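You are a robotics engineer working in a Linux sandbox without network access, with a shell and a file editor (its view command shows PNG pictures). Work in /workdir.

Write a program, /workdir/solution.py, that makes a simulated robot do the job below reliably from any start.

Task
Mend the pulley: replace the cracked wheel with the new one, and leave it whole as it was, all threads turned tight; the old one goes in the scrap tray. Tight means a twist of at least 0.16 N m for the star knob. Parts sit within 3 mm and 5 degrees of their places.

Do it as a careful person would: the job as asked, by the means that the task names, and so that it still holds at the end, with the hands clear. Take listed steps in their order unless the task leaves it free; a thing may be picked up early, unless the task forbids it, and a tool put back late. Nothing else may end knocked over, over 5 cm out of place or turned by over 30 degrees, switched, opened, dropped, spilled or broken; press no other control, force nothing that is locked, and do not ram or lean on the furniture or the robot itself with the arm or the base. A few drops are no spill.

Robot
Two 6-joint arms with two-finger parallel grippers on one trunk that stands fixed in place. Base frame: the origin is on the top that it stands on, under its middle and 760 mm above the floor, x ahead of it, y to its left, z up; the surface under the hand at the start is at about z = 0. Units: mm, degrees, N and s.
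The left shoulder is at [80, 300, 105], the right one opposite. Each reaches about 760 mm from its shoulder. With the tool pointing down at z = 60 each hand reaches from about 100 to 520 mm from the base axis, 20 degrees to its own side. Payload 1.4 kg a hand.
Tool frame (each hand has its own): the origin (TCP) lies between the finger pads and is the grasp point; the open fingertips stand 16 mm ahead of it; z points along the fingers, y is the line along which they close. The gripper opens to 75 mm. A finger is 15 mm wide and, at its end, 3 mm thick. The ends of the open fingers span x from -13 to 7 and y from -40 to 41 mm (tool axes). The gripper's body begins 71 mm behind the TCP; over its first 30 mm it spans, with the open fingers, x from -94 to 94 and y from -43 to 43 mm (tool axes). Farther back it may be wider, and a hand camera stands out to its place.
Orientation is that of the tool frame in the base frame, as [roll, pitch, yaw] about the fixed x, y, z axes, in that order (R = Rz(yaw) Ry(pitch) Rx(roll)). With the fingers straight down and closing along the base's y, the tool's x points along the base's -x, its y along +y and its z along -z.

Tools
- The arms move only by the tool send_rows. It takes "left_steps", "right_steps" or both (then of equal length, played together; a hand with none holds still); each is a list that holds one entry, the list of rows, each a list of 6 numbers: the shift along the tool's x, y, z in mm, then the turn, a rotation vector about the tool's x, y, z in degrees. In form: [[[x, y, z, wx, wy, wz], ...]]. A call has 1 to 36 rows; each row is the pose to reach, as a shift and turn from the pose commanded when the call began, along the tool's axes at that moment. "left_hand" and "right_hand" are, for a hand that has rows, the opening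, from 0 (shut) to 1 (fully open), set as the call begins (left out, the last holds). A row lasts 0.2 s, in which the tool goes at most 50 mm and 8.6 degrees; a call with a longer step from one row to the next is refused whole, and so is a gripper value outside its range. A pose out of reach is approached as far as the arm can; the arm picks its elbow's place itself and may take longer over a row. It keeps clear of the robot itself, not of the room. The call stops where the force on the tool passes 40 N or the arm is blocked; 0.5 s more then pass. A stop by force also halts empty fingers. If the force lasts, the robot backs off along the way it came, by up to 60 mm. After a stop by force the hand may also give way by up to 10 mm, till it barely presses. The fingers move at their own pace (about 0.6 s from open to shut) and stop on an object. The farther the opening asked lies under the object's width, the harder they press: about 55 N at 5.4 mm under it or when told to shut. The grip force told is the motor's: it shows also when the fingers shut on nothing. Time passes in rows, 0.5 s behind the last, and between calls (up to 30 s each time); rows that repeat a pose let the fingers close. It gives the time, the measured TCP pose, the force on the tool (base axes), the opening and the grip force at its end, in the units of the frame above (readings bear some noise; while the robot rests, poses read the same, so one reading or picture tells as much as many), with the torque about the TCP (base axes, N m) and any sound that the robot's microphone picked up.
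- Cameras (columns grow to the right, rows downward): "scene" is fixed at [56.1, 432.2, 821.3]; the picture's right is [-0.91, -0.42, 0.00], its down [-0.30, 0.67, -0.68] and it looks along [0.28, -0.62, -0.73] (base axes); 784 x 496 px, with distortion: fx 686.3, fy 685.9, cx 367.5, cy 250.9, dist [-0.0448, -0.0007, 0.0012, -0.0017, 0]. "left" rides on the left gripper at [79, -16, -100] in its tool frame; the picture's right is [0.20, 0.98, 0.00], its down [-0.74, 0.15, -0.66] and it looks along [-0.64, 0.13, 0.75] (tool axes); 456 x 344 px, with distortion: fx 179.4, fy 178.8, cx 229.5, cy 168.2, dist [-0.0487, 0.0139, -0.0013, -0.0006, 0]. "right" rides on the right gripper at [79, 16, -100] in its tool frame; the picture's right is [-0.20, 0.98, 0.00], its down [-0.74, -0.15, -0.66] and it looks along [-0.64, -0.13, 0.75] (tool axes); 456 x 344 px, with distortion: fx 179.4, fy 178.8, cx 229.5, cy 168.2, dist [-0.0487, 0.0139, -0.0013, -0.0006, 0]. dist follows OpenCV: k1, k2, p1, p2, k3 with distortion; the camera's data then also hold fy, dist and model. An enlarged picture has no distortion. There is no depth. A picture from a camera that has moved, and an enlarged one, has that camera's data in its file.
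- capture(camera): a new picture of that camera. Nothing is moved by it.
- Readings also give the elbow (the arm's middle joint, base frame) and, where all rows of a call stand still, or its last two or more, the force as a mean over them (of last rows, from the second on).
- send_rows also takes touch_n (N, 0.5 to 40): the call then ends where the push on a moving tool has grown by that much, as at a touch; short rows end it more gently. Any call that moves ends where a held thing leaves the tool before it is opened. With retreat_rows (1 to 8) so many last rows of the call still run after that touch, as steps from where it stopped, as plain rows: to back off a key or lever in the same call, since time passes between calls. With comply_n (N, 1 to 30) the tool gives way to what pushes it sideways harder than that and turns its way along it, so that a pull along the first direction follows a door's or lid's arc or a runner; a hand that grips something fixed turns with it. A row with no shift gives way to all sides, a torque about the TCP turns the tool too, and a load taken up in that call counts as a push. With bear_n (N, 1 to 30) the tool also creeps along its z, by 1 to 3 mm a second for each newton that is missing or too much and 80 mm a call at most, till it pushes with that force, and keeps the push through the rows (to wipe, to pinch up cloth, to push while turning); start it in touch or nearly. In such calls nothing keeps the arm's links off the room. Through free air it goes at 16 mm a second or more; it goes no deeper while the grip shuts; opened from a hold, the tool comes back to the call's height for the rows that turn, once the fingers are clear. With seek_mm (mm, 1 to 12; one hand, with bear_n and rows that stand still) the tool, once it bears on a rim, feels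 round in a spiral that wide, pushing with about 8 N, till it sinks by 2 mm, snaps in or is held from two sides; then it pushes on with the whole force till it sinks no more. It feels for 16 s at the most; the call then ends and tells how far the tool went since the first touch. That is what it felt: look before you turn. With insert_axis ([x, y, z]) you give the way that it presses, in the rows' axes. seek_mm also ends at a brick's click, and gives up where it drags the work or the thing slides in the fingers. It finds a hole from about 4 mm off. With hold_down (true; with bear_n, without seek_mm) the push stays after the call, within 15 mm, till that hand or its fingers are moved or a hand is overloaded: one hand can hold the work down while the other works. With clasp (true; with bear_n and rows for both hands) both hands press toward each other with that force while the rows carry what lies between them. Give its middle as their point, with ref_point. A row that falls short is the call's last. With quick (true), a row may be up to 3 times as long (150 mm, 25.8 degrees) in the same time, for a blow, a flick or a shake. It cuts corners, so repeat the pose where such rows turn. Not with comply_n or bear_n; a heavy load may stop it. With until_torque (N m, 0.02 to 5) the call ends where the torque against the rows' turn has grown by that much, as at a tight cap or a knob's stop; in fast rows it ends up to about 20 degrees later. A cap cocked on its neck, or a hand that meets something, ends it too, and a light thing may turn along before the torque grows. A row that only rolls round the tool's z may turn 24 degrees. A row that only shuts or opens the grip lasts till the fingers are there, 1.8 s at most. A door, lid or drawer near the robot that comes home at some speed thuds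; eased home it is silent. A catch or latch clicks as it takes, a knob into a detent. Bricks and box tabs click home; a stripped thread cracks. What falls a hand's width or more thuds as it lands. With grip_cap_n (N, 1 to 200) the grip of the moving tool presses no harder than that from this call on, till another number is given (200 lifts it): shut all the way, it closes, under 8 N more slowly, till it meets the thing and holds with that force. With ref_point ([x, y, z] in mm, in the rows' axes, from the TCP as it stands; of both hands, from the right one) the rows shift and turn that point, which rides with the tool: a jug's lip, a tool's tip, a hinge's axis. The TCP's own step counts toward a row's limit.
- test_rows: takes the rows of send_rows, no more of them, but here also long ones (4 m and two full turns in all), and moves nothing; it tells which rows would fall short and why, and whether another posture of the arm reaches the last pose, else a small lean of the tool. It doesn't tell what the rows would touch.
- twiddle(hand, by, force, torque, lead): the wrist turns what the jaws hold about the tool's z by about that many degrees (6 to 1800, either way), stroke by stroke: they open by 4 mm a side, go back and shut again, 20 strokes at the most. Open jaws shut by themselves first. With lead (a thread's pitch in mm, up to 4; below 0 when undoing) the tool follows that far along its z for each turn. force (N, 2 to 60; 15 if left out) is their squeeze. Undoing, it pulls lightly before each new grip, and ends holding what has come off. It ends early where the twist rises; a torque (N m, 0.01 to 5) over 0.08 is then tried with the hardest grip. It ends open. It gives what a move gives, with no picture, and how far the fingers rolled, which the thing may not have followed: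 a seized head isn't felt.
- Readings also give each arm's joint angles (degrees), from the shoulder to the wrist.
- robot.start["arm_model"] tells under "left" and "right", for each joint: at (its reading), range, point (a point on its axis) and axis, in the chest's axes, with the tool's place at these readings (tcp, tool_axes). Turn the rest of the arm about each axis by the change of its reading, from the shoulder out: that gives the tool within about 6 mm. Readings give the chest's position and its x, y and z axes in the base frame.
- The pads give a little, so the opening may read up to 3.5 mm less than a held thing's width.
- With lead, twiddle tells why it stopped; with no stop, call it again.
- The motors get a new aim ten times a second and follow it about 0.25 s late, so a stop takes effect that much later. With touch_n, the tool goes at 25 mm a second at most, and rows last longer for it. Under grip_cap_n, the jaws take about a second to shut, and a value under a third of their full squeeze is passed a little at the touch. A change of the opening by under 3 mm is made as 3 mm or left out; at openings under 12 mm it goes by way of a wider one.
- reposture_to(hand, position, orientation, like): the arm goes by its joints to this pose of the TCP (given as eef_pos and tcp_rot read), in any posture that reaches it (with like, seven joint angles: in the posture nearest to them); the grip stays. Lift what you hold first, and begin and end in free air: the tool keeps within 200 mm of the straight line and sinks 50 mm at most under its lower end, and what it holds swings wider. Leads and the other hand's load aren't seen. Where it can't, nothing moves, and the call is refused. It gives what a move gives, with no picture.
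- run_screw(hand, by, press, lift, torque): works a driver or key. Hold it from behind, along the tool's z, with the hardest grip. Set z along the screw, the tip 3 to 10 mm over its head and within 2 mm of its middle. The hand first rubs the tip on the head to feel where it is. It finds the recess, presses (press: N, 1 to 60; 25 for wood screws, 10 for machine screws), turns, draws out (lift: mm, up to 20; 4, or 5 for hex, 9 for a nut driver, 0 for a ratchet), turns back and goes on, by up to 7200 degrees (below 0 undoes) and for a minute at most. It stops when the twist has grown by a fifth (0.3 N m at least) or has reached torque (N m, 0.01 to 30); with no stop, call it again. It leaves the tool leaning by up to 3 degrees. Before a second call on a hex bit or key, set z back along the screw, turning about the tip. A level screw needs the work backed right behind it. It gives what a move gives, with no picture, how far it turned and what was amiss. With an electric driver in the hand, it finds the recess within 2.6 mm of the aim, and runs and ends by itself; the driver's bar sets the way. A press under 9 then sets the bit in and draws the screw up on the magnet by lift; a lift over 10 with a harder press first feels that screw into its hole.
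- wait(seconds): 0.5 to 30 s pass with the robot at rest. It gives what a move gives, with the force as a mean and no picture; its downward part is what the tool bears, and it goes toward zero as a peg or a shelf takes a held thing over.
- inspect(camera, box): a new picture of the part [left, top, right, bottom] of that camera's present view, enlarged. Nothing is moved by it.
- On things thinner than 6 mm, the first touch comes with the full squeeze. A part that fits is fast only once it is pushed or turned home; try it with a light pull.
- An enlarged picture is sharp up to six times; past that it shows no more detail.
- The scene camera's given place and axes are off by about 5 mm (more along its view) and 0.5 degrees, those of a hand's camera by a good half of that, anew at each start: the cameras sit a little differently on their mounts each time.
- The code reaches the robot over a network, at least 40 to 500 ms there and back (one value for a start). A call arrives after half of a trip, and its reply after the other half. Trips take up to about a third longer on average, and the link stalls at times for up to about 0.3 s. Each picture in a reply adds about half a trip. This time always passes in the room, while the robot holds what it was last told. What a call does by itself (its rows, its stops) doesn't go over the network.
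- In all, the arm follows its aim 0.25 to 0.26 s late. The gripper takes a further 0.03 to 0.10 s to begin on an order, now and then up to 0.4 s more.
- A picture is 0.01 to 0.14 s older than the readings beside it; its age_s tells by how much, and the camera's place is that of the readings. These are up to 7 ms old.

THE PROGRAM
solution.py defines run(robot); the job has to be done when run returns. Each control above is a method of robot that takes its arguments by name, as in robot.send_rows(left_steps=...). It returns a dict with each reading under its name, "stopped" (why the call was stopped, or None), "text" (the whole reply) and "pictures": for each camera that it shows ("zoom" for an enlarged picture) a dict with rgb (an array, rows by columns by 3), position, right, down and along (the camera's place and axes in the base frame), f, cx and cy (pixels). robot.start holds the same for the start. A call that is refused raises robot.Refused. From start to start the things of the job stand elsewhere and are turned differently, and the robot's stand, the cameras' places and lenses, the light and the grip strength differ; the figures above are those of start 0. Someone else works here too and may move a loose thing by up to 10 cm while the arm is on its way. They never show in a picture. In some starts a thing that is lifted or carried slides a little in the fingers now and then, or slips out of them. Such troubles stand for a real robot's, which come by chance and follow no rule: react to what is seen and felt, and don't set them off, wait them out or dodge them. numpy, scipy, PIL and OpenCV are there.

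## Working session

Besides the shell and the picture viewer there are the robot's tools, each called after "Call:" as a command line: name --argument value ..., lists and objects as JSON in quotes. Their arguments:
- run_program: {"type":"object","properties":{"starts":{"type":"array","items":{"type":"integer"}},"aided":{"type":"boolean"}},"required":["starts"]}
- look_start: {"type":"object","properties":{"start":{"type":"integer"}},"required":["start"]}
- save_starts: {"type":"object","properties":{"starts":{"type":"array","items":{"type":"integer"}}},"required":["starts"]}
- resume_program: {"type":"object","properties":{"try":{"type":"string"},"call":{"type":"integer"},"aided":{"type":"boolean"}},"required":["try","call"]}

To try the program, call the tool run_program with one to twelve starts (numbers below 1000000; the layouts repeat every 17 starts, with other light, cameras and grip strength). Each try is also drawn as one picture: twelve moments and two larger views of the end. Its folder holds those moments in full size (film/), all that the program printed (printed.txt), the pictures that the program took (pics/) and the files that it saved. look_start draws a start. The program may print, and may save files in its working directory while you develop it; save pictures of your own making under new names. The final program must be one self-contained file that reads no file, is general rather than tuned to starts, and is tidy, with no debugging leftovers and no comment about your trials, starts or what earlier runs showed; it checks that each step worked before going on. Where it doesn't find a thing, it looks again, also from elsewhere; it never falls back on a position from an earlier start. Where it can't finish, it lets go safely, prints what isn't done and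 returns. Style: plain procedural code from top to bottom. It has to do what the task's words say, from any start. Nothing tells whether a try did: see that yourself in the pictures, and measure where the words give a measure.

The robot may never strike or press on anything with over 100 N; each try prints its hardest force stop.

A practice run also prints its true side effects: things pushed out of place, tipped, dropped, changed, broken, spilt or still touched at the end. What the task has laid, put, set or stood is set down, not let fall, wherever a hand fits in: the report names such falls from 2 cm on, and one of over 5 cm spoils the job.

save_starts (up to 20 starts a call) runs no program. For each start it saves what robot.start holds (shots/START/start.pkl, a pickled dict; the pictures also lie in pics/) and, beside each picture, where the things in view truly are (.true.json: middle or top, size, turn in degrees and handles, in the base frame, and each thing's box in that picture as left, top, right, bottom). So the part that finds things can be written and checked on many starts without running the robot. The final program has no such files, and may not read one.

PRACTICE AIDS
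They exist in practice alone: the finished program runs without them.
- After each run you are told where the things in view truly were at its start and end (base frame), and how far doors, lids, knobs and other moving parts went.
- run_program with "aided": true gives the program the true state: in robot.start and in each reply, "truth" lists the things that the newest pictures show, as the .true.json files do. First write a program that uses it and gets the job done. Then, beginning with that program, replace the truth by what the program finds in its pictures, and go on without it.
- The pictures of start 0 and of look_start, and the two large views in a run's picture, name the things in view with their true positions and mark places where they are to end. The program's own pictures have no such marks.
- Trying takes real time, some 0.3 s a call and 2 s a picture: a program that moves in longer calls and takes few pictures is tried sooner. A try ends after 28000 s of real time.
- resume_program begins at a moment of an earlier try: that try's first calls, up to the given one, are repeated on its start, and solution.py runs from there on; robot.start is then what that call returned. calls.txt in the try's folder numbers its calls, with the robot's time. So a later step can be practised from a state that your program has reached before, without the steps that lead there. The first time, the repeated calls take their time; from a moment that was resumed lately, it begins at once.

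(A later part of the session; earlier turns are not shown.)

```bash
cd /workdir; ls; ls src w; wc -l src/*.py w/*.py; cat src/a_geo.py src/b_shapes.py src/c_parts.py
```

```text
pics
runs
shots
solution.py
src
start0
w
src:
a_geo.py
b_shapes.py
c_parts.py
d_fit.py
e_arm.py
f_see.py
g_hand.py

w:
__pycache__
a.png
b.png
c.png
cal.pkl
core.py
dev.py
dims.py
e0.py
e1.py
e2.py
e3.py
e4.py
fv.py
kin.py
lib.py
lv.py
mk.sh
mod.py
mont.py
ov.py
rect.py
t1.py
t10.py
t11.py
t12.py
t13.py
t2.py
t3.py
t4.py
t5.py
t6.py
t7.py
t8.py
t9.py
vis.py
    74 src/a_geo.py
    61 src/b_shapes.py
    42 src/c_parts.py
   174 src/d_fit.py
   192 src/e_arm.py
    53 src/f_see.py
    90 src/g_hand.py
   686 w/core.py
    58 w/dev.py
    46 w/dims.py
    20 w/e0.py
    36 w/e1.py
    70 w/e2.py
    57 w/e3.py
    29 w/e4.py
    11 w/fv.py
    49 w/kin.py
    99 w/lib.py
    12 w/lv.py
    16 w/mod.py
    15 w/mont.py
    13 w/ov.py
    26 w/rect.py
    13 w/t1.py
    18 w/t10.py
    25 w/t11.py
    19 w/t12.py
    35 w/t13.py
    16 w/t2.py
    18 w/t3.py
    37 w/t4.py
     6 w/t5.py
    17 w/t6.py
    21 w/t7.py
    28 w/t8.py
    22 w/t9.py
   130 w/vis.py
  2334 total
import cv2
import numpy as np
from scipy.optimize import least_squares
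from scipy.spatial.transform import Rotation

inv = np.linalg.inv
norm = np.linalg.norm


# ---------------------------------------------------------------- poses (mm, degrees)

def turn(v):
    """Rotation matrix of a rotation vector."""
    return cv2.Rodrigues(np.radians(np.asarray(v, float)))[0]


def turn_of(R):
    """Rotation vector of a rotation matrix."""
    return np.degrees(Rotation.from_matrix(R[:3, :3]).as_rotvec())


def pose(R, p):
    T = np.eye(4)
    T[:3, :3], T[:3, 3] = R, p
    return T


def level(p, yaw=0.0):
    return pose(turn([0, 0, yaw]), p)


def apply(T, points):
    return np.asarray(points, float) @ T[:3, :3].T + T[:3, 3]


def raised(T, dz):
    return level([0, 0, dz]) @ T


def nudged(T, x, centre):
    """T turned by x[3:] about centre and shifted by x[:3], in base axes."""
    R = turn(x[3:])
    return pose(R @ T[:3, :3], centre + x[:3] + R @ (T[:3, 3] - centre))


def change(A, B, point=(0, 0, 0)):
    """Shift of a point and turn that lead from pose A to pose B, in base axes."""
    return np.r_[apply(B, point) - apply(A, point), turn_of(B[:3, :3] @ A[:3, :3].T)]


def yaw_of(T):
    return np.degrees(np.arctan2(T[1, 0], T[0, 0]))


def tilt_of(T):
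    return np.degrees(np.arccos(np.clip(T[2, 2], -1, 1)))


def wrap(angle, period=360):
    return (angle + period / 2) % period - period / 2


def tool_at(p, yaw, lean):
    """Tool pose with the fingers pointing down, leaning forward about their closing line."""
    return pose(turn([0, 0, yaw]) @ turn([0, -lean, 0]) @ np.diag([-1.0, 1, -1]), p)


def between(A, B, mm, degrees):
    """Evenly spaced poses from A (left out) to B."""
    d = change(A, B)
    n = int(max(1, np.ceil(norm(d[:3]) / mm), np.ceil(norm(d[3:]) / degrees)))
    return [nudged(A, d * k / n, A[:3, 3]) for k in range(1, n + 1)]


# ---------------------------------------------------------------- shapes
# A shape holds edges (points with tangents), upright rods (whose outline depends on
# the view) and convex solids (which hide edges).

def circle(r, x=0, y=0, n=120):
    a = np.arange(n) * 2 * np.pi / n
    return np.c_[x + r * np.cos(a), y + r * np.sin(a)]


def oblong(w, h, x=0, y=0, r=0):
    corners = np.array([[1, 1], [-1, 1], [-1, -1], [1, -1]]) * [w / 2 - r, h / 2 - r] + [x, y]
    if not r:
        return corners
    arcs = circle(r, n=24)[np.arange(25) % 24]
    return np.vstack([arcs[6 * k:6 * k + 7] + c for k, c in enumerate(corners)])


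def star(r, depth):
    return circle(1) * (r + depth * np.cos(np.arange(120) * np.pi / 10))[:, None]


def rim(line, z, step=3.0):
    ring = np.vstack([line, line[:1]])
    s = np.r_[0, np.cumsum(norm(np.diff(ring, axis=0), axis=1))]
    n = max(20, int(s[-1] / step))
    t = (np.arange(n) + 0.5) * s[-1] / n
    before, at, after = (np.c_[np.interp(t + d, s, ring[:, 0]), np.interp(t + d, s, ring[:, 1]), np.full(n, z)]
                         for d in (-0.3, 0, 0.3))
    return {'edges': [np.c_[at, (after - before) / norm(after - before, axis=1)[:, None]]]}


def solid(line, z0, z1):
    side = np.roll(line, -1, 0) - line
    n = np.c_[side[:, 1], -side[:, 0]] / norm(side, axis=1)[:, None]
    planes = np.vstack([np.c_[n, np.zeros(len(n)), (n * line).sum(1)], [0, 0, 1, z1], [0, 0, -1, -z0]])
    return {'solids': [planes - [0, 0, 0, 0.3]]}


def shape(*pieces):
    return {key: [x for piece in pieces for x in piece.get(key, [])] for key in ('edges', 'rods', 'solids')}


def slab(line, z0, z1, step=3.0):
    return shape(rim(line, z0, step), rim(line, z1, step), solid(line, z0, z1))


def rod(r, z0, z1, x=0, y=0, rims=(), step=3.0):
    return shape({'rods': [(x, y, r, z0, z1, step)]}, solid(circle(r, x, y, 24), z0, z1),
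                 *[rim(circle(r, x, y), z, step) for z in rims])


def lifted(form, dz):
    return {'edges': [e + [0, 0, dz, 0, 0, 0] for e in form['edges']],
            'rods': [(x, y, r, z0 + dz, z1 + dz, step) for x, y, r, z0, z1, step in form['rods']],
            'solids': [P + np.outer(P[:, 2], [0, 0, 0, dz]) for P in form['solids']]}


def bulk(form):
    return shape({'solids': form['solids']})


def post(x):
    return shape(rod(6.45, 12, 72, x, 0, [12, 72.2]), rod(4, 72, 81.5, x, 0, step=1.5), rim(circle(1.8, x), 85.2))


def fingers(gap):
    finger = np.array([[1, 0, 0, 8.5], [0, 0, 1, 17], [0, 0, -1, 80], [-1, 0, 1, 24], [0, -1, 0, 0.5 - gap / 2],
                       [0, 1, 0.25, 9 + gap / 2]])
    return shape({'solids': [finger, finger * [1, -1, 1, 1]]}, solid(oblong(87, 130, -31), -120, -53))


BLOCK = shape(slab(oblong(152, 100, r=12), 2.4, 11.5), rim(oblong(50.4, 11.3, 0, -41.7), 11.6, 2),
              rod(21.4, 2.5, 11.5, 0, 68, [11.5]), rim(circle(11, 0, 68), 12), post(58.1), post(-58.1),
              rim(circle(11.7), 15.8), rod(4.95, 16, 94, step=2), rim(circle(3.95), 96.2))
COVER = shape(slab(oblong(140, 35.7), 0.2, 8), rim(circle(4.8, 58.2), 8), rim(circle(4.8, -58.2), 8), rim(circle(5.7), 8))
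WHEEL = shape(rim(circle(44), 13.7), rim(circle(44), 30.3), solid(circle(43, n=24), 13.7, 30), rim(circle(35.6), 32),
              rod(14.85, 31, 43.3, rims=[43.3], step=2), rod(14.85, 0.7, 13, rims=[0.7], step=2),
              rim(circle(8.45), 44, 2), rim(circle(5.4), 44, 2))
SPACER = shape(rod(12.5, 0.7, 11.4, rims=[0.7, 11.4], step=1.5), rim(circle(5.8), 12, 1.5))
KNOB = shape(rod(10.8, 0, 14, rims=[0], step=1.5), rim(star(21.1, 1.97), 14.7, 1.5), rim(star(21.1, 1.97), 25.5, 1.5),
             solid(circle(19, n=12), 14.7, 26))
PARTS_TRAY = shape(rim(oblong(200, 300, r=10), 14, 6), rim(oblong(195, 295, r=7), 14.4, 6),
                   rim(oblong(7.5, 59.5, 32, -100), 14), rim(oblong(7.5, 59.5, -32, -100), 14))
SCRAP_TRAY = shape(rim(oblong(170, 170, r=12), 33, 5), rim(oblong(164, 164, r=9), 34, 5))

# middle: height of its middle; top: height of its widest upper edges; radius: room it takes;
# period: degrees after which it looks the same (0: round); paint: its colour and a ring (radius, height) that has it;
# seat: height of its underside on the axle; tip: height of the fingertips on it; width: between the fingers
THING = {
    'block': dict(form=BLOCK, middle=50, top=11.5, radius=90, period=360),
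    'parts tray': dict(form=PARTS_TRAY, middle=14, top=14, radius=170, period=360),
    'scrap tray': dict(form=SCRAP_TRAY, middle=34, top=33.5, radius=115, period=90, paint=('orange', 70, 25)),
    'old wheel': dict(form=WHEEL, middle=22, top=31, radius=45, period=0, paint=('pale', 39, 31),
                      seat=16, tip=35.5, width=29.5),
    'new wheel': dict(form=WHEEL, middle=22, top=31, radius=45, period=0, paint=('blue', 39, 31),
                      seat=16, tip=35.5, width=29.5),
    'spacer': dict(form=SPACER, middle=6, top=11.5, radius=13, period=0, paint=('brass', 9, 12),
                   seat=60, tip=3.5, width=25),
    'cover': dict(form=COVER, middle=4, top=8, radius=72, period=180, seat=72, tip=-3, width=36),
    'knob': dict(form=KNOB, middle=14, top=25.5, radius=23, period=60, paint=('red', 14, 26),
                 seat=81, tip=9, width=43)}
AXLE_TOP, THREAD_TOP, PITCH = 96, 90, 1.5
TIP = np.array([1.0, 0, 16])        # the point between the fingertips that goes on a part's axis
```

```bash
cd /workdir; cat src/d_fit.py src/e_arm.py
```

```text
# ---------------------------------------------------------------- fitting shapes to pictures

def project(pic, points):
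    d = np.asarray(points, float) - pic['position']
    z = np.maximum(d @ pic['along'], 1e-3)
    return np.stack([pic['cx'] + pic['f'] * (d @ pic['right']) / z, pic['cy'] + pic['f'] * (d @ pic['down']) / z], -1)


def hidden(solids, eye, points):
    out = np.zeros(len(points), bool)
    for P in solids:
        b = (eye - points) @ P[:, :3].T
        t = (P[:, 3] - points @ P[:, :3].T) / np.where(np.abs(b) < 1e-9, 1e-9, b)
        out |= np.where(b < 0, t, 0).max(1).clip(0) < np.where(b >= 0, t, 1).min(1).clip(None, 1)
    return out


def outline(pic, form, T, others=()):
    """The edges of a shape at pose T that the picture should show; others are (shape, pose) pairs."""
    eye = apply(inv(T), pic['position'])
    edges = list(form['edges'])
    for x, y, r, z0, z1, step in form['rods']:
        d = eye[:2] - [x, y]
        if norm(d) > r:
            heights = np.outer(np.arange(z0 + 1, z1 - 0.5, step), [0, 0, 1, 0, 0, 0])
            for a in np.arctan2(d[1], d[0]) + np.array([1, -1]) * np.arccos(r / norm(d)):
                edges.append(heights + [x + r * np.cos(a), y + r * np.sin(a), 0, 0, 0, 1])
    E = np.vstack(edges)
    X = apply(T, E[:, :3])
    uv, (h, w) = project(pic, X), pic['rgb'].shape[:2]
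    E = E[(uv > 3).all(1) & (uv < [w - 4, h - 4]).all(1) & ((X - pic['position']) @ pic['along'] > 20)]
    for other, U in [(form, T), *others]:
        E = E[~hidden(other['solids'], apply(inv(U), pic['position']), apply(inv(U) @ T, E[:, :3]))]
    return E


def normals(pic, T, E):
    X = apply(T, E[:, :3])
    uv = project(pic, X)
    t = project(pic, X + 0.1 * E[:, 3:] @ T[:3, :3].T) - uv
    return X, uv, np.c_[t[:, 1], -t[:, 0]] / (norm(t, axis=1)[:, None] + 1e-12)


def contrast(d):
    grey = d.mean(-1, keepdims=True)
    return np.sqrt(grey[..., 0] ** 2 + 3 * ((d - grey) ** 2).sum(-1))


def smooth(pic):
    if 'smooth' not in pic:
        pic['smooth'] = cv2.GaussianBlur(pic['rgb'].astype(np.float32), (0, 0), 0.7)
    return pic['smooth']


def crossings(pic, uv, n, reach):
    """Offsets and strengths (0 to 1) of the picture's edges along each normal."""
    s = np.arange(-reach - 1, reach + 1.1, 0.5)
    v = 0
    for k in (-2, 0, 2):
        at = (uv[:, None] + k * n[:, None, ::-1] * [-1, 1] + s[:, None] * n[:, None]).astype(np.float32)
        v = v + cv2.remap(smooth(pic), at[..., 0], at[..., 1], cv2.INTER_LINEAR, borderMode=cv2.BORDER_REPLICATE) / 3
    g = contrast(v[:, 4:] - v[:, :-4])
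    a, b, c = g[:, :-2], g[:, 1:-1], g[:, 2:]
    strength = np.minimum(b / (v[:, 3:-3].mean(2) + 25) / 0.3, 1)
    peak = (b >= a) & (b > c) & (strength > 0.11)
    return peak * (s[3:-3] + 0.25 * (a - c) / np.minimum(a - 2 * b + c, -1e-9)), peak * strength


def refine(pics, form, T, prior, sigma, pivot, others=(), reaches=(14, 10, 7, 5, 3, 2, 2)):
    """Pose that lays the shape's edges on the pictures', and the share of them that is found."""
    weight = np.diag(1 / np.square(np.asarray(sigma, float)))
    for reach in reaches:
        seen = []
        for pic in pics:
            E = outline(pic, form, T, others)
            if len(E) >= 8:
                _, uv, n = normals(pic, T, E)
                offset, strength = crossings(pic, uv, n, reach + 2)
                seen.append((pic, E, n, (uv * n).sum(1)[:, None] + offset, strength))
        if not seen:
            return T, 0.0
        spread = max(0.7, 0.4 * reach)
        for _ in range(4):
            centre = apply(T, pivot)
            H, b, found = weight.copy(), weight @ change(T, prior, pivot), []
            for pic, E, n, at, strength in seen:
                X = apply(T, E[:, :3])
                d = at - (project(pic, X) * n).sum(1)[:, None]
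                p = strength * np.exp(-0.5 * (d / spread) ** 2)
                best = np.arange(len(p)), p.argmax(1)
                w = 0.3 * p[best] / (p[best] + 0.15) / spread ** 2
                ray = X - pic['position']
                z = (ray @ pic['along'])[:, None]
                across = n[:, :1] * pic['right'] + n[:, 1:] * pic['down']
                G = pic['f'] / z * (across - (across * ray).sum(1)[:, None] / z * pic['along'])
                A = np.c_[G, np.radians(np.cross(X - centre, G))]
                H += A.T @ (A * w[:, None])
                b += A.T @ (w * d[best])
                found.append(((np.abs(d) < np.maximum(1.3, 0.45 * pic['f'] / z)) & (strength > 0.15)).any(1))
            T = nudged(T, np.linalg.solve(H, b), centre)
    return T, np.concatenate(found).mean()


def edge_maps(rgb):
    """How clearly each pixel lies on an edge, for twelve directions of its normal."""
    tone = cv2.GaussianBlur(np.log(rgb + 25), (0, 0), 0.7)
    gx, gy = cv2.Sobel(tone, -1, 1, 0, scale=0.25), cv2.Sobel(tone, -1, 0, 1, scale=0.25)
    sizes = [contrast(gx * np.cos(a) + gy * np.sin(a)).astype(np.float32) for a in np.arange(12) * np.pi / 12]
    return np.array([cv2.GaussianBlur(np.maximum(g - 1.5 * sizes[i - 6], 0) / (g + 0.15), (0, 0), 0.8)
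                     for i, g in enumerate(sizes)])


def best_shifts(maps, uv, n, R, top):
    """Scores and shifts, of up to R pixels, that lay points with normals n on the maps' edges."""
    score = np.zeros((2 * R + 1, 2 * R + 1), np.float32)
    ways = np.rint(np.arctan2(n[:, 1], n[:, 0]) * 12 / np.pi).astype(int) % 12
    for (u, v), way in zip(np.rint(uv).astype(int), ways):
        score += maps[way, v - R:v + R + 1, u - R:u + R + 1]
    rows, cols = np.nonzero(score >= cv2.dilate(score, np.ones((5, 5))))
    return [(score[rows[i], cols[i]] / len(uv), cols[i] - R, rows[i] - R) for i in np.argsort(-score[rows, cols])[:top]]


def slide(pic, form, T, pivot, span, turns, others, top=3):
    """The best few poses among shifts across the view (span in mm) and turns about the shape's z."""
    centre = apply(T, pivot)
    mm = max(20, (centre - pic['position']) @ pic['along']) / pic['f']
    k = min(1, 0.55 * mm)
    R = int(span * k / mm) + 1
    maps = edge_maps(cv2.resize(smooth(pic), None, fx=k, fy=k, interpolation=cv2.INTER_AREA))
    maps, ranked = np.pad(maps, [(0, 0), (R + 1, R + 1), (R + 1, R + 1)]), []
    for angle in turns:
        U = nudged(T, np.r_[0, 0, 0, T[:3, 2] * angle], centre)
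        E = outline(pic, form, U, others)
        if len(E) >= 10:
            _, uv, n = normals(pic, U, E)
            ranked += [(score, level((du * pic['right'] + dv * pic['down']) * mm / k) @ U)
                       for score, du, dv in best_shifts(maps, (uv + 0.5) * k + 0.5 + R, n, R, top)]
    return [U for _, U in sorted(ranked, key=lambda r: -r[0])[:top]]


def scan(pic, form, height, period, centre, span, top=5):
    """Likely poses of an upright shape within span of a point, going by its edges at one height."""
    E = np.vstack(form['edges'])
    E = E[np.abs(E[:, 2] - height) < 2]
    size = norm(E[:, :2], axis=1).max()
    k = np.clip(45 / size, 0.35, 0.7)
    half = int((span + size) * k) + 3
    steps = np.arange(-half, half + 1) / k
    grid = np.stack([*np.meshgrid(steps, steps), np.full((len(steps),) * 2, height)], -1) + centre
    uv = project(pic, grid).astype(np.float32)
    shown = ((uv > 2) & (uv < np.array(pic['rgb'].shape[1::-1]) - 3)).all(-1)
    blur = max(0.5, 0.4 * pic['f'] / norm(centre - pic['position']) / k)
    flat = cv2.remap(cv2.GaussianBlur(pic['rgb'].astype(np.float32), (0, 0), blur), uv[..., 0], uv[..., 1],
                     cv2.INTER_LINEAR, borderMode=cv2.BORDER_REPLICATE)
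    maps, ranked, poses = edge_maps(flat) * shown, [], []
    for yaw in np.arange(0, max(period, 1), 130 / (size * k)):
        R = turn([0, 0, yaw])[:2, :2]
        ranked += [(score, yaw, du, dv) for score, du, dv in
                   best_shifts(maps, E[:, :2] @ R.T * k + half, E[:, [4, 3]] * [1, -1] @ R.T, int(span * k), top)]
    for _, yaw, du, dv in sorted(ranked, reverse=True):
        T = level(centre + [du / k, dv / k, 0], yaw)
        if all(norm(T[:3, 3] - U[:3, 3]) > 15 or abs(wrap(yaw - yaw_of(U), period or 1)) > 25 for U in poses):
            poses.append(T)
        if len(poses) == top:
            break
    return poses


def fit(pic, form, guess, sigma, pivot, span, turns=(0,), others=()):
    """Best pose of a shape near a guess, and the share of its edges that is found."""
    starts = [guess] + slide(pic, form, guess, pivot, span, turns, others)
    return max((refine([pic], form, T, guess, sigma, pivot, others) for T in starts), key=lambda r: r[1])


# ---------------------------------------------------------------- arms
# Poses are true ones unless they are called "read": the two differ by the joints' zero
# errors, which calibrate() finds together with the hand cameras' mounts.

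ARM = {}        # hand -> kinematics, calibration and commanded pose
CAMERA = {}     # camera -> its first picture
NOW = {}        # the robot and its newest readings
JOINTS = [0, 1, 3, 4, 5, 6]


def read_pose(hand):
    return pose(Rotation.from_euler('xyz', NOW[hand + '_tcp_rot'], degrees=True).as_matrix(), NOW[hand + '_eef_pos'])


def read_joints(hand):
    return np.array(NOW[hand + '_joint angles'], float)[JOINTS]


def camera_pose(pic):
    return pose(Rotation.from_matrix(np.c_[pic['right'], pic['down'], pic['along']]).as_matrix(), pic['position'])


def seen_from(pic, C):
    return dict(pic, position=C[:3, 3], right=C[:3, 0], down=C[:3, 1], along=C[:3, 2])


def set_up(robot):
    NOW.update(robot.start, robot=robot)
    CAMERA.update(robot.start['pictures'])
    chest = pose(np.array(NOW['chest axes']).T, NOW['chest position'])
    for hand, model in robot.start['arm_model'].items():
        axes = np.array(model['axis'])[JOINTS] @ chest[:3, :3].T
        mount = inv(read_pose(hand)) @ camera_pose(robot.start['pictures'][hand])
        ARM[hand] = {
            'at': np.array(model['at'])[JOINTS], 'range': np.array(model['range'])[JOINTS],
            'points': apply(chest, np.array(model['point'])[JOINTS]), 'axes': axes / norm(axes, axis=1)[:, None],
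            'tool': chest @ pose(Rotation.from_matrix(np.array(model['tool_axes']).T).as_matrix(), model['tcp']),
            'read mount': mount, 'mount': mount, 'zero': np.zeros(6), 'command': read_pose(hand)}


def forward(hand, q, jacobian=False):
    arm, T, axes, points = ARM[hand], np.eye(4), [], []
    for axis, point, angle in zip(arm['axes'], arm['points'], q - arm['at']):
        axes.append(T[:3, :3] @ axis)
        points.append(apply(T, point))
        R = turn(axis * angle)
        T = T @ pose(R, point - R @ point)
    T = T @ arm['tool']
    if not jacobian:
        return T
    return T, np.vstack([np.radians(np.cross(axes, T[:3, 3] - np.array(points))).T, np.array(axes).T])


def bearing(hand, p):
    """Direction from the arm's foot to a point."""
    d = np.asarray(p)[:2] - ARM[hand]['points'][0][:2]
    return np.degrees(np.arctan2(d[1], d[0]))


def solve(hand, T):
    """Joint angles for a pose, or None."""
    arm = ARM[hand]
    q, way = arm['at'].copy(), bearing(hand, T[:3, 3])
    q[0] = way * arm['axes'][0][2]
    q[5] = wrap(np.degrees(np.arctan2(-T[0, 1], T[1, 1])) - way) * arm['axes'][5][2]
    for _ in range(15):
        F, J = forward(hand, q, True)
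        error = change(F, T)
        if np.abs(error).max() < 0.02:
            return q
        step = np.linalg.solve(J.T @ J + 1e-3 * np.eye(6), J.T @ error)
        q += step * min(1, 20 / np.abs(step).max())
    return None


def slack(hand, *poses):
    """Degrees left to the nearest joint limit, over all the poses."""
    low, high = ARM[hand]['range'].T
    least = 180
    for T in poses:
        q = solve(hand, T)
        if q is None:
            return -90
        least = min(least, (q - low).min(), (high - q).min(), q[2] - 20)
    return least


def correction(hand, q, zero):
    return forward(hand, q + zero) @ inv(forward(hand, q))


def tool_pose(hand):
    return correction(hand, read_joints(hand), ARM[hand]['zero']) @ read_pose(hand)


def as_read(hand, T):
    q = solve(hand, T)
    if q is None:
        return inv(correction(hand, read_joints(hand), ARM[hand]['zero'])) @ T
    return forward(hand, q - ARM[hand]['zero'])


def aimed(hand):
    """The pose that the hand was last told to go to."""
    return correction(hand, read_joints(hand), ARM[hand]['zero']) @ ARM[hand]['command']


def send(hand, poses, gap=None, **options):
    """Play poses as rows; gap is the opening in mm. Returns why the hand stopped, or None."""
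    if gap is not None:
        options[hand + '_hand'] = float(np.clip(gap / 75, 0, 1))
    rows = [ARM[hand]['command']]
    for T in poses:
        rows += between(rows[-1], as_read(hand, T), 45, 8.4)
    for first in range(1, len(rows), 36):
        reads = rows[first:first + 36]
        steps = [inv(ARM[hand]['command']) @ T for T in reads]
        options[hand + '_steps'] = [[np.r_[D[:3, 3], turn_of(D)].tolist() for D in steps]]
        NOW.update(NOW['robot'].send_rows(**options))
        if NOW['stopped']:
            ARM[hand]['command'] = read_pose(hand)
            return NOW['stopped']
        ARM[hand]['command'] = read_pose(hand) if 'out of reach' in NOW['text'] else reads[-1]
    return None


def move(hand, *poses, mm=25, degrees=6, rest=2, **options):
    """Go through the poses in straight lines, so many mm and degrees a row."""
    rows = [aimed(hand)]
    for T in poses:
        rows += between(rows[-1], T, mm, degrees)
    return send(hand, rows[1:] + rows[-1:] * rest, **options)


def grip(hand, gap, force=200):
    send(hand, [aimed(hand)] * 5, gap=gap, grip_cap_n=force)
    return NOW[hand + '_finger_gap']


def pause(seconds=0.5):
    NOW.update(NOW['robot'].wait(seconds=seconds))


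def picture(camera, point, radius):
    """An enlarged picture of what lies within radius of a point."""
    view = CAMERA[camera]
    if camera in ARM:
        view = seen_from(view, tool_pose(camera) @ ARM[camera]['mount'])
    size = np.array(view['rgb'].shape[1::-1], float)
    middle = np.array([view['cx'], view['cy']])
    depth = max(30, (point - view['position']) @ view['along'])
    half = size * np.clip(view['f'] * max(radius, 40) / depth / size[1], 1 / 12, 0.5)
    centre = project(view, point) - middle
    centre *= 1 + view['dist'][0] * min(2, (norm(centre) / view['f']) ** 2)
    centre = np.clip(middle + centre, half, size - half)
    box = np.rint(np.r_[centre - half, centre + half]).astype(int).tolist()
    pic = NOW['robot'].inspect(camera=camera, box=box)['pictures']['zoom']
    if camera not in ARM:
        return pic
    arm, q = ARM[camera], read_joints(camera)
    read = camera_pose(pic) @ inv(arm['read mount'])
    tool = correction(camera, q, arm['zero']) @ read
    return dict(seen_from(pic, tool @ arm['mount']), hand=camera, joints=q, read=read, tool=tool)


def calibrate(views, block):
    """Joint zeros and camera mounts from (picture, block pose in it) pairs; returns the block's pose."""
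    hands = sorted({pic['hand'] for pic, _ in views})
    sigma = np.r_[np.tile([2.0] * 6 + [3.0] * 3 + [0.35] * 3, len(hands)), 50, 50, 50]
    relative = [inv(camera_pose(pic)) @ T for pic, T in views]

    def unpack(x):
        arms = {h: (p[:6], pose(turn(p[9:]), p[6:9]) @ ARM[h]['read mount'])
                for h, p in zip(hands, x[:-3].reshape(-1, 12))}
        return arms, level([block[0, 3] + x[-3], block[1, 3] + x[-2], 0], yaw_of(block) + x[-1])

    def misfit(x):
        arms, B = unpack(x)
        out = [x / sigma]
        for (pic, _), T in zip(views, relative):
            zero, mount = arms[pic['hand']]
            seen = correction(pic['hand'], pic['joints'], zero) @ pic['read'] @ mount @ T
            out.append(change(B, seen, [0, 0, 60]) / [0.6, 0.6, 0.6, 0.2, 0.2, 0.2])
        return np.concatenate(out)

    arms, B = unpack(least_squares(misfit, np.zeros(len(sigma)), loss='soft_l1', f_scale=2, x_scale=sigma,
                                   max_nfev=15).x)
    for hand, (zero, mount) in arms.items():
        ARM[hand].update(zero=zero, mount=mount)
    return B
```

```bash
cd /workdir; cat src/f_see.py src/g_hand.py w/dev.py w/mk.sh
```

```text
# ---------------------------------------------------------------- keeping track of the things

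PLACE = {}      # thing that stands free -> its pose
SEATED = {}     # part on the axle -> its height there
HELD = {}       # part in a hand -> (hand, its pose in the tool frame)


def where(name):
    if name in HELD:
        return tool_pose(HELD[name][0]) @ HELD[name][1]
    if name in SEATED:
        return PLACE['block'] @ level([0, 0, SEATED[name]])
    return PLACE[name]


def note(name, record, value):
    for other in (PLACE, SEATED, HELD):
        other.pop(name, None)
    record[name] = value


def middle_of(name, T):
    return apply(T, [0, 0, THING[name]['middle']])


def form_of(name):
    if name != 'block':
        return THING[name]['form']
    return shape(BLOCK, *[lifted(bulk(KNOB) if part == 'knob' else THING[part]['form'], z) for part, z in SEATED.items()])


def in_the_way(name):
    """Shapes and poses of all that may hide a thing."""
    others = [other for other in (*PLACE, *HELD) if other != name and not (other == 'block' and name in SEATED)]
    return ([(form_of(other), where(other)) for other in others]
            + [(fingers(NOW[hand + '_finger_gap']), tool_pose(hand)) for hand in ARM])


def measure(pic, name, guess, sigma, span=10):
    """Pose of a thing that a picture shows near a guess, or None."""
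    sigma = np.r_[sigma[:5], sigma[5] if THING[name]['period'] else 0.1]
    turns = {60: range(-30, 30, 10), 0: [0]}.get(THING[name]['period'], [-5, 0, 5])
    T, share = fit(pic, form_of(name), guess, sigma, [0, 0, THING[name]['middle']], span, turns, in_the_way(name))
    return T if share > 0.55 else None


def sight(hand, name, sigma=(20, 20, 4, 1.5, 1.5, 60), span=15):
    """Pose of a thing in a new picture of the place where it should be, or None."""
    guess = where(name)
    pic = picture(hand, middle_of(name, guess), 1.1 * THING[name]['radius'] + span)
    return measure(pic, name, guess, sigma, span)


# ---------------------------------------------------------------- handling

def gripping(p, yaw, lean):
    """Tool pose with the fingertips round a point."""
    return tool_at(p, yaw, lean) @ level(-TIP)


def spun(T, centre, angle):
    return nudged(T, np.r_[0, 0, 0, 0, 0, angle], centre)


def push(hand):
    """Upward force on the hand."""
    return NOW[hand + '_ft_force'][2]


def close_in(hand, T, point=TIP):
    """Come down on a pose in free air, taking out on the way what the soft joints leave."""
    spare = 4
    while spare:
        error, aim = change(tool_pose(hand), T, point), aimed(hand)
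        if error[2] > -1.2 and norm(error[:2]) < 0.7:
            return
        step = np.r_[0.7 * error[:2], np.clip(min(-2.5, 0.5 * error[2]), error[2], 0) if error[2] < 0 else 0,
                     0.7 * error[3:] * (np.abs(error[3:]) > 0.45)]
        before = tool_pose(hand)[2, 3]
        if move(hand, nudged(aim, step, apply(aim, point)), mm=5):
            return
        spare -= before - tool_pose(hand)[2, 3] < 1


def lower(hand, distance, firm=5):
    """Lower the hand till it bears on something, which should be after that distance. Returns by how much it
    stopped short of there, or None if it met nothing."""
    goal, free = tool_pose(hand)[2, 3] - distance, [push(hand)]
    while (left := tool_pose(hand)[2, 3] - goal) > -12:
        step = np.clip(min(left - 4, distance - left - 3), 2, 7)
        stopped = move(hand, raised(aimed(hand), -step), mm=3)
        left, force = tool_pose(hand)[2, 3] - goal, push(hand) - np.median(free[-3:])
        if stopped or force > (firm if left < 3 else 11):
            return left
        if force < 2.5:
            free.append(push(hand))
    return None


def draw_up(hand, distance):
    """Lift the hand; goes back down and returns False if what it holds will not come."""
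    start, free, gone = aimed(hand), min(push(hand), 0), 0
    while gone < distance:
        gone = min(distance, gone + np.clip(gone, 3, 15))
        if move(hand, raised(start, gone), mm=4) or push(hand) < free - 8:
            move(hand, start, mm=4)
            return False
    return True


def watch(name):
    """Measure a held part and the block against each other, with both hands' cameras."""
    hand, guess = HELD[name][0], where(name)
    centre = PLACE['block'][:3, 3] + [0, 0, 75]
    pics = []
    for camera in sorted(ARM, key=lambda other: other != hand):
        pic = picture(camera, centre, 85)
        B = measure(pic, 'block', PLACE['block'], [10, 10, 10, 2, 2, 4])
        if B is None and camera == hand:
            return False
        if camera == hand:
            PLACE['block'] = B
            pic = picture(hand, middle_of(name, guess), THING[name]['radius'] + 18)
            guess = measure(pic, name, guess, [5, 5, 5, 6, 6, 30])
            if guess is None:
                return False
            pics.append(pic)
        elif B is not None:
            pics.append(seen_from(pic, PLACE['block'] @ inv(B) @ camera_pose(pic)))
    T, share = refine(pics, THING[name]['form'], guess, guess, [5, 5, 5, 6, 6, 0.1], [0, 0, THING[name]['middle']],
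                      in_the_way(name), (5, 3, 2, 2))
    HELD[name] = hand, inv(tool_pose(hand)) @ (T if share > 0.55 else guess)
    return True


def over_axle(name, height):
    """Pose of the hand that puts its part square over the axle, with its underside at that height."""
    relative = inv(PLACE['block']) @ where(name)
    relative = pose(turn(np.degrees(np.cross(relative[:3, 2], [0, 0, 1]))), [0, 0, 0]) @ relative
    yaw = 180 * round(yaw_of(relative) / 180) if name == 'cover' else yaw_of(relative)
    return PLACE['block'] @ level([0, 0, height], yaw) @ inv(HELD[name][1])
"""dev hooks: exec'd after the core"""
import pickle,time
np.set_printoptions(precision=1,suppress=True,linewidth=200)
LOG=[];TRUTH={};DEV={'tag':''}
def untool(T):
    y,l,s=Rotation.from_matrix(T[:3,:3]@np.diag([-1.,1,-1])).as_euler('ZYX',degrees=True)
    return np.r_[T[:3,3],y,-l,s]
def show(h,tag=''):
    extra=[l for l in NOW['text'].split('\n') if not l.startswith(('left_','right_','t:','chest','left joints allow','right joints allow'))]
    print(f"{tag} t={NOW['t']}",untool(tool_pose(h)),'err',change(aimed(h),tool_pose(h)),'F',NOW[h+'_ft_force'],'T',NOW[h+'_torque'],'g',NOW[h+'_finger_gap'],NOW[h+'_grasp_force'],extra or '')
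def truths(*names):
    print('   truth',[(n,*TRUTH[n]['centre'],TRUTH[n]['yaw'],TRUTH[n]['tilt']) for n in names if n in TRUTH])
def note_truth(r):
    for t in r.get('truth',[]):
        if 'centre' in t: TRUTH[t['name']]=t
class Spy:
    def __init__(s,robot): s.r=robot;s.start=robot.start;s.Refused=robot.Refused;note_truth(robot.start)
    def __getattr__(s,n):
        def f(**kw):
            r=getattr(s.r,n)(**kw);note_truth(r);DEV['calls']=DEV.get('calls',0)+1
            if n=='send_rows' and ('out of reach' in r['text'] or 'sound' in r['text'] or 'heard' in r['text']):
                print('   !!',r['t'],[l[:150] for l in r['text'].split('\n') if not l.startswith(('left_','right_','t:','chest','left joints allow','right joints allow'))])
            return r
        return f
_picture=picture
def picture(camera,point,radius):
    p=_picture(camera,np.asarray(point,float),radius);p['id']=len(LOG)
    LOG.append(dict(pic=p,cam=camera,tag=DEV['tag'],fits=[],truth=dict(TRUTH),now={k:v for k,v in NOW.items() if k not in('robot','pictures','truth','arm_model')}));return p
def dump():
    for l in LOG: l['pic'].pop('smooth',None)
    pickle.dump(LOG,open('log.pkl','wb'));pickle.dump(ARM,open('arm.pkl','wb'))
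def true_pose(n):
    t=TRUTH[n];return level([t['centre'][0],t['centre'][1],t['foot_top_z'][0]],t['yaw'])

def checkpoint(name,**extra):
    pause()
    st={k:globals()[k] for k in('ARM','CAMERA','PLACE','SEATED','HELD','TRUTH') if k in globals()}
    pickle.dump((st,DEV['calls'],extra),open(f'cp_{name}.pkl','wb'));print('checkpoint',name,'call',DEV['calls'],'t',NOW['t'])
def restore(robot,path):
    st,n,extra=pickle.load(open(path,'rb'))
    for k,v in st.items(): globals()[k].update(v)
    DEV['calls']=n;NOW.update(robot.start,robot=Spy(robot));return extra
SENT=[]
_send=send
def send(hand,poses,gap=None,**o):
    before=read_pose(hand);r=_send(hand,poses,gap,**o)
    SENT.append((hand,before,ARM[hand]['command'].copy(),read_pose(hand),NOW[hand+'_ft_force'],NOW[hand+'_torque'],DEV['tag'],NOW['t']));return r
_dump=dump
def dump():
    _dump();pickle.dump(SENT,open('sent.pkl','wb'))

_fit=fit
def fit(pic,form,guess,sigma,pivot,span,turns=(0,),others=()):
    T,q=_fit(pic,form,guess,sigma,pivot,span,turns,others)
    n=[k for k,v in THING.items() if v['form'] is form];n=n[0] if n else 'block'
    if 'id' in pic: LOG[pic['id']]['fits'].append((n,T,q,guess,dict(SEATED)))
    print(f"     fit #{pic.get('id')} {pic.get('hand','scene')} {n} {q:.2f}",T[:3,3],f'yaw {yaw_of(T):.1f} tilt {tilt_of(T):.1f} d',change(guess,T,pivot))
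    return T,q
#!/bin/bash
# mk.sh experiment.py : core + dev hooks + experiment
cd /workdir; cat src/[a-y]_*.py w/dev.py "$@" > solution.py; cat src/[a-y]_*.py > w/core.py
```

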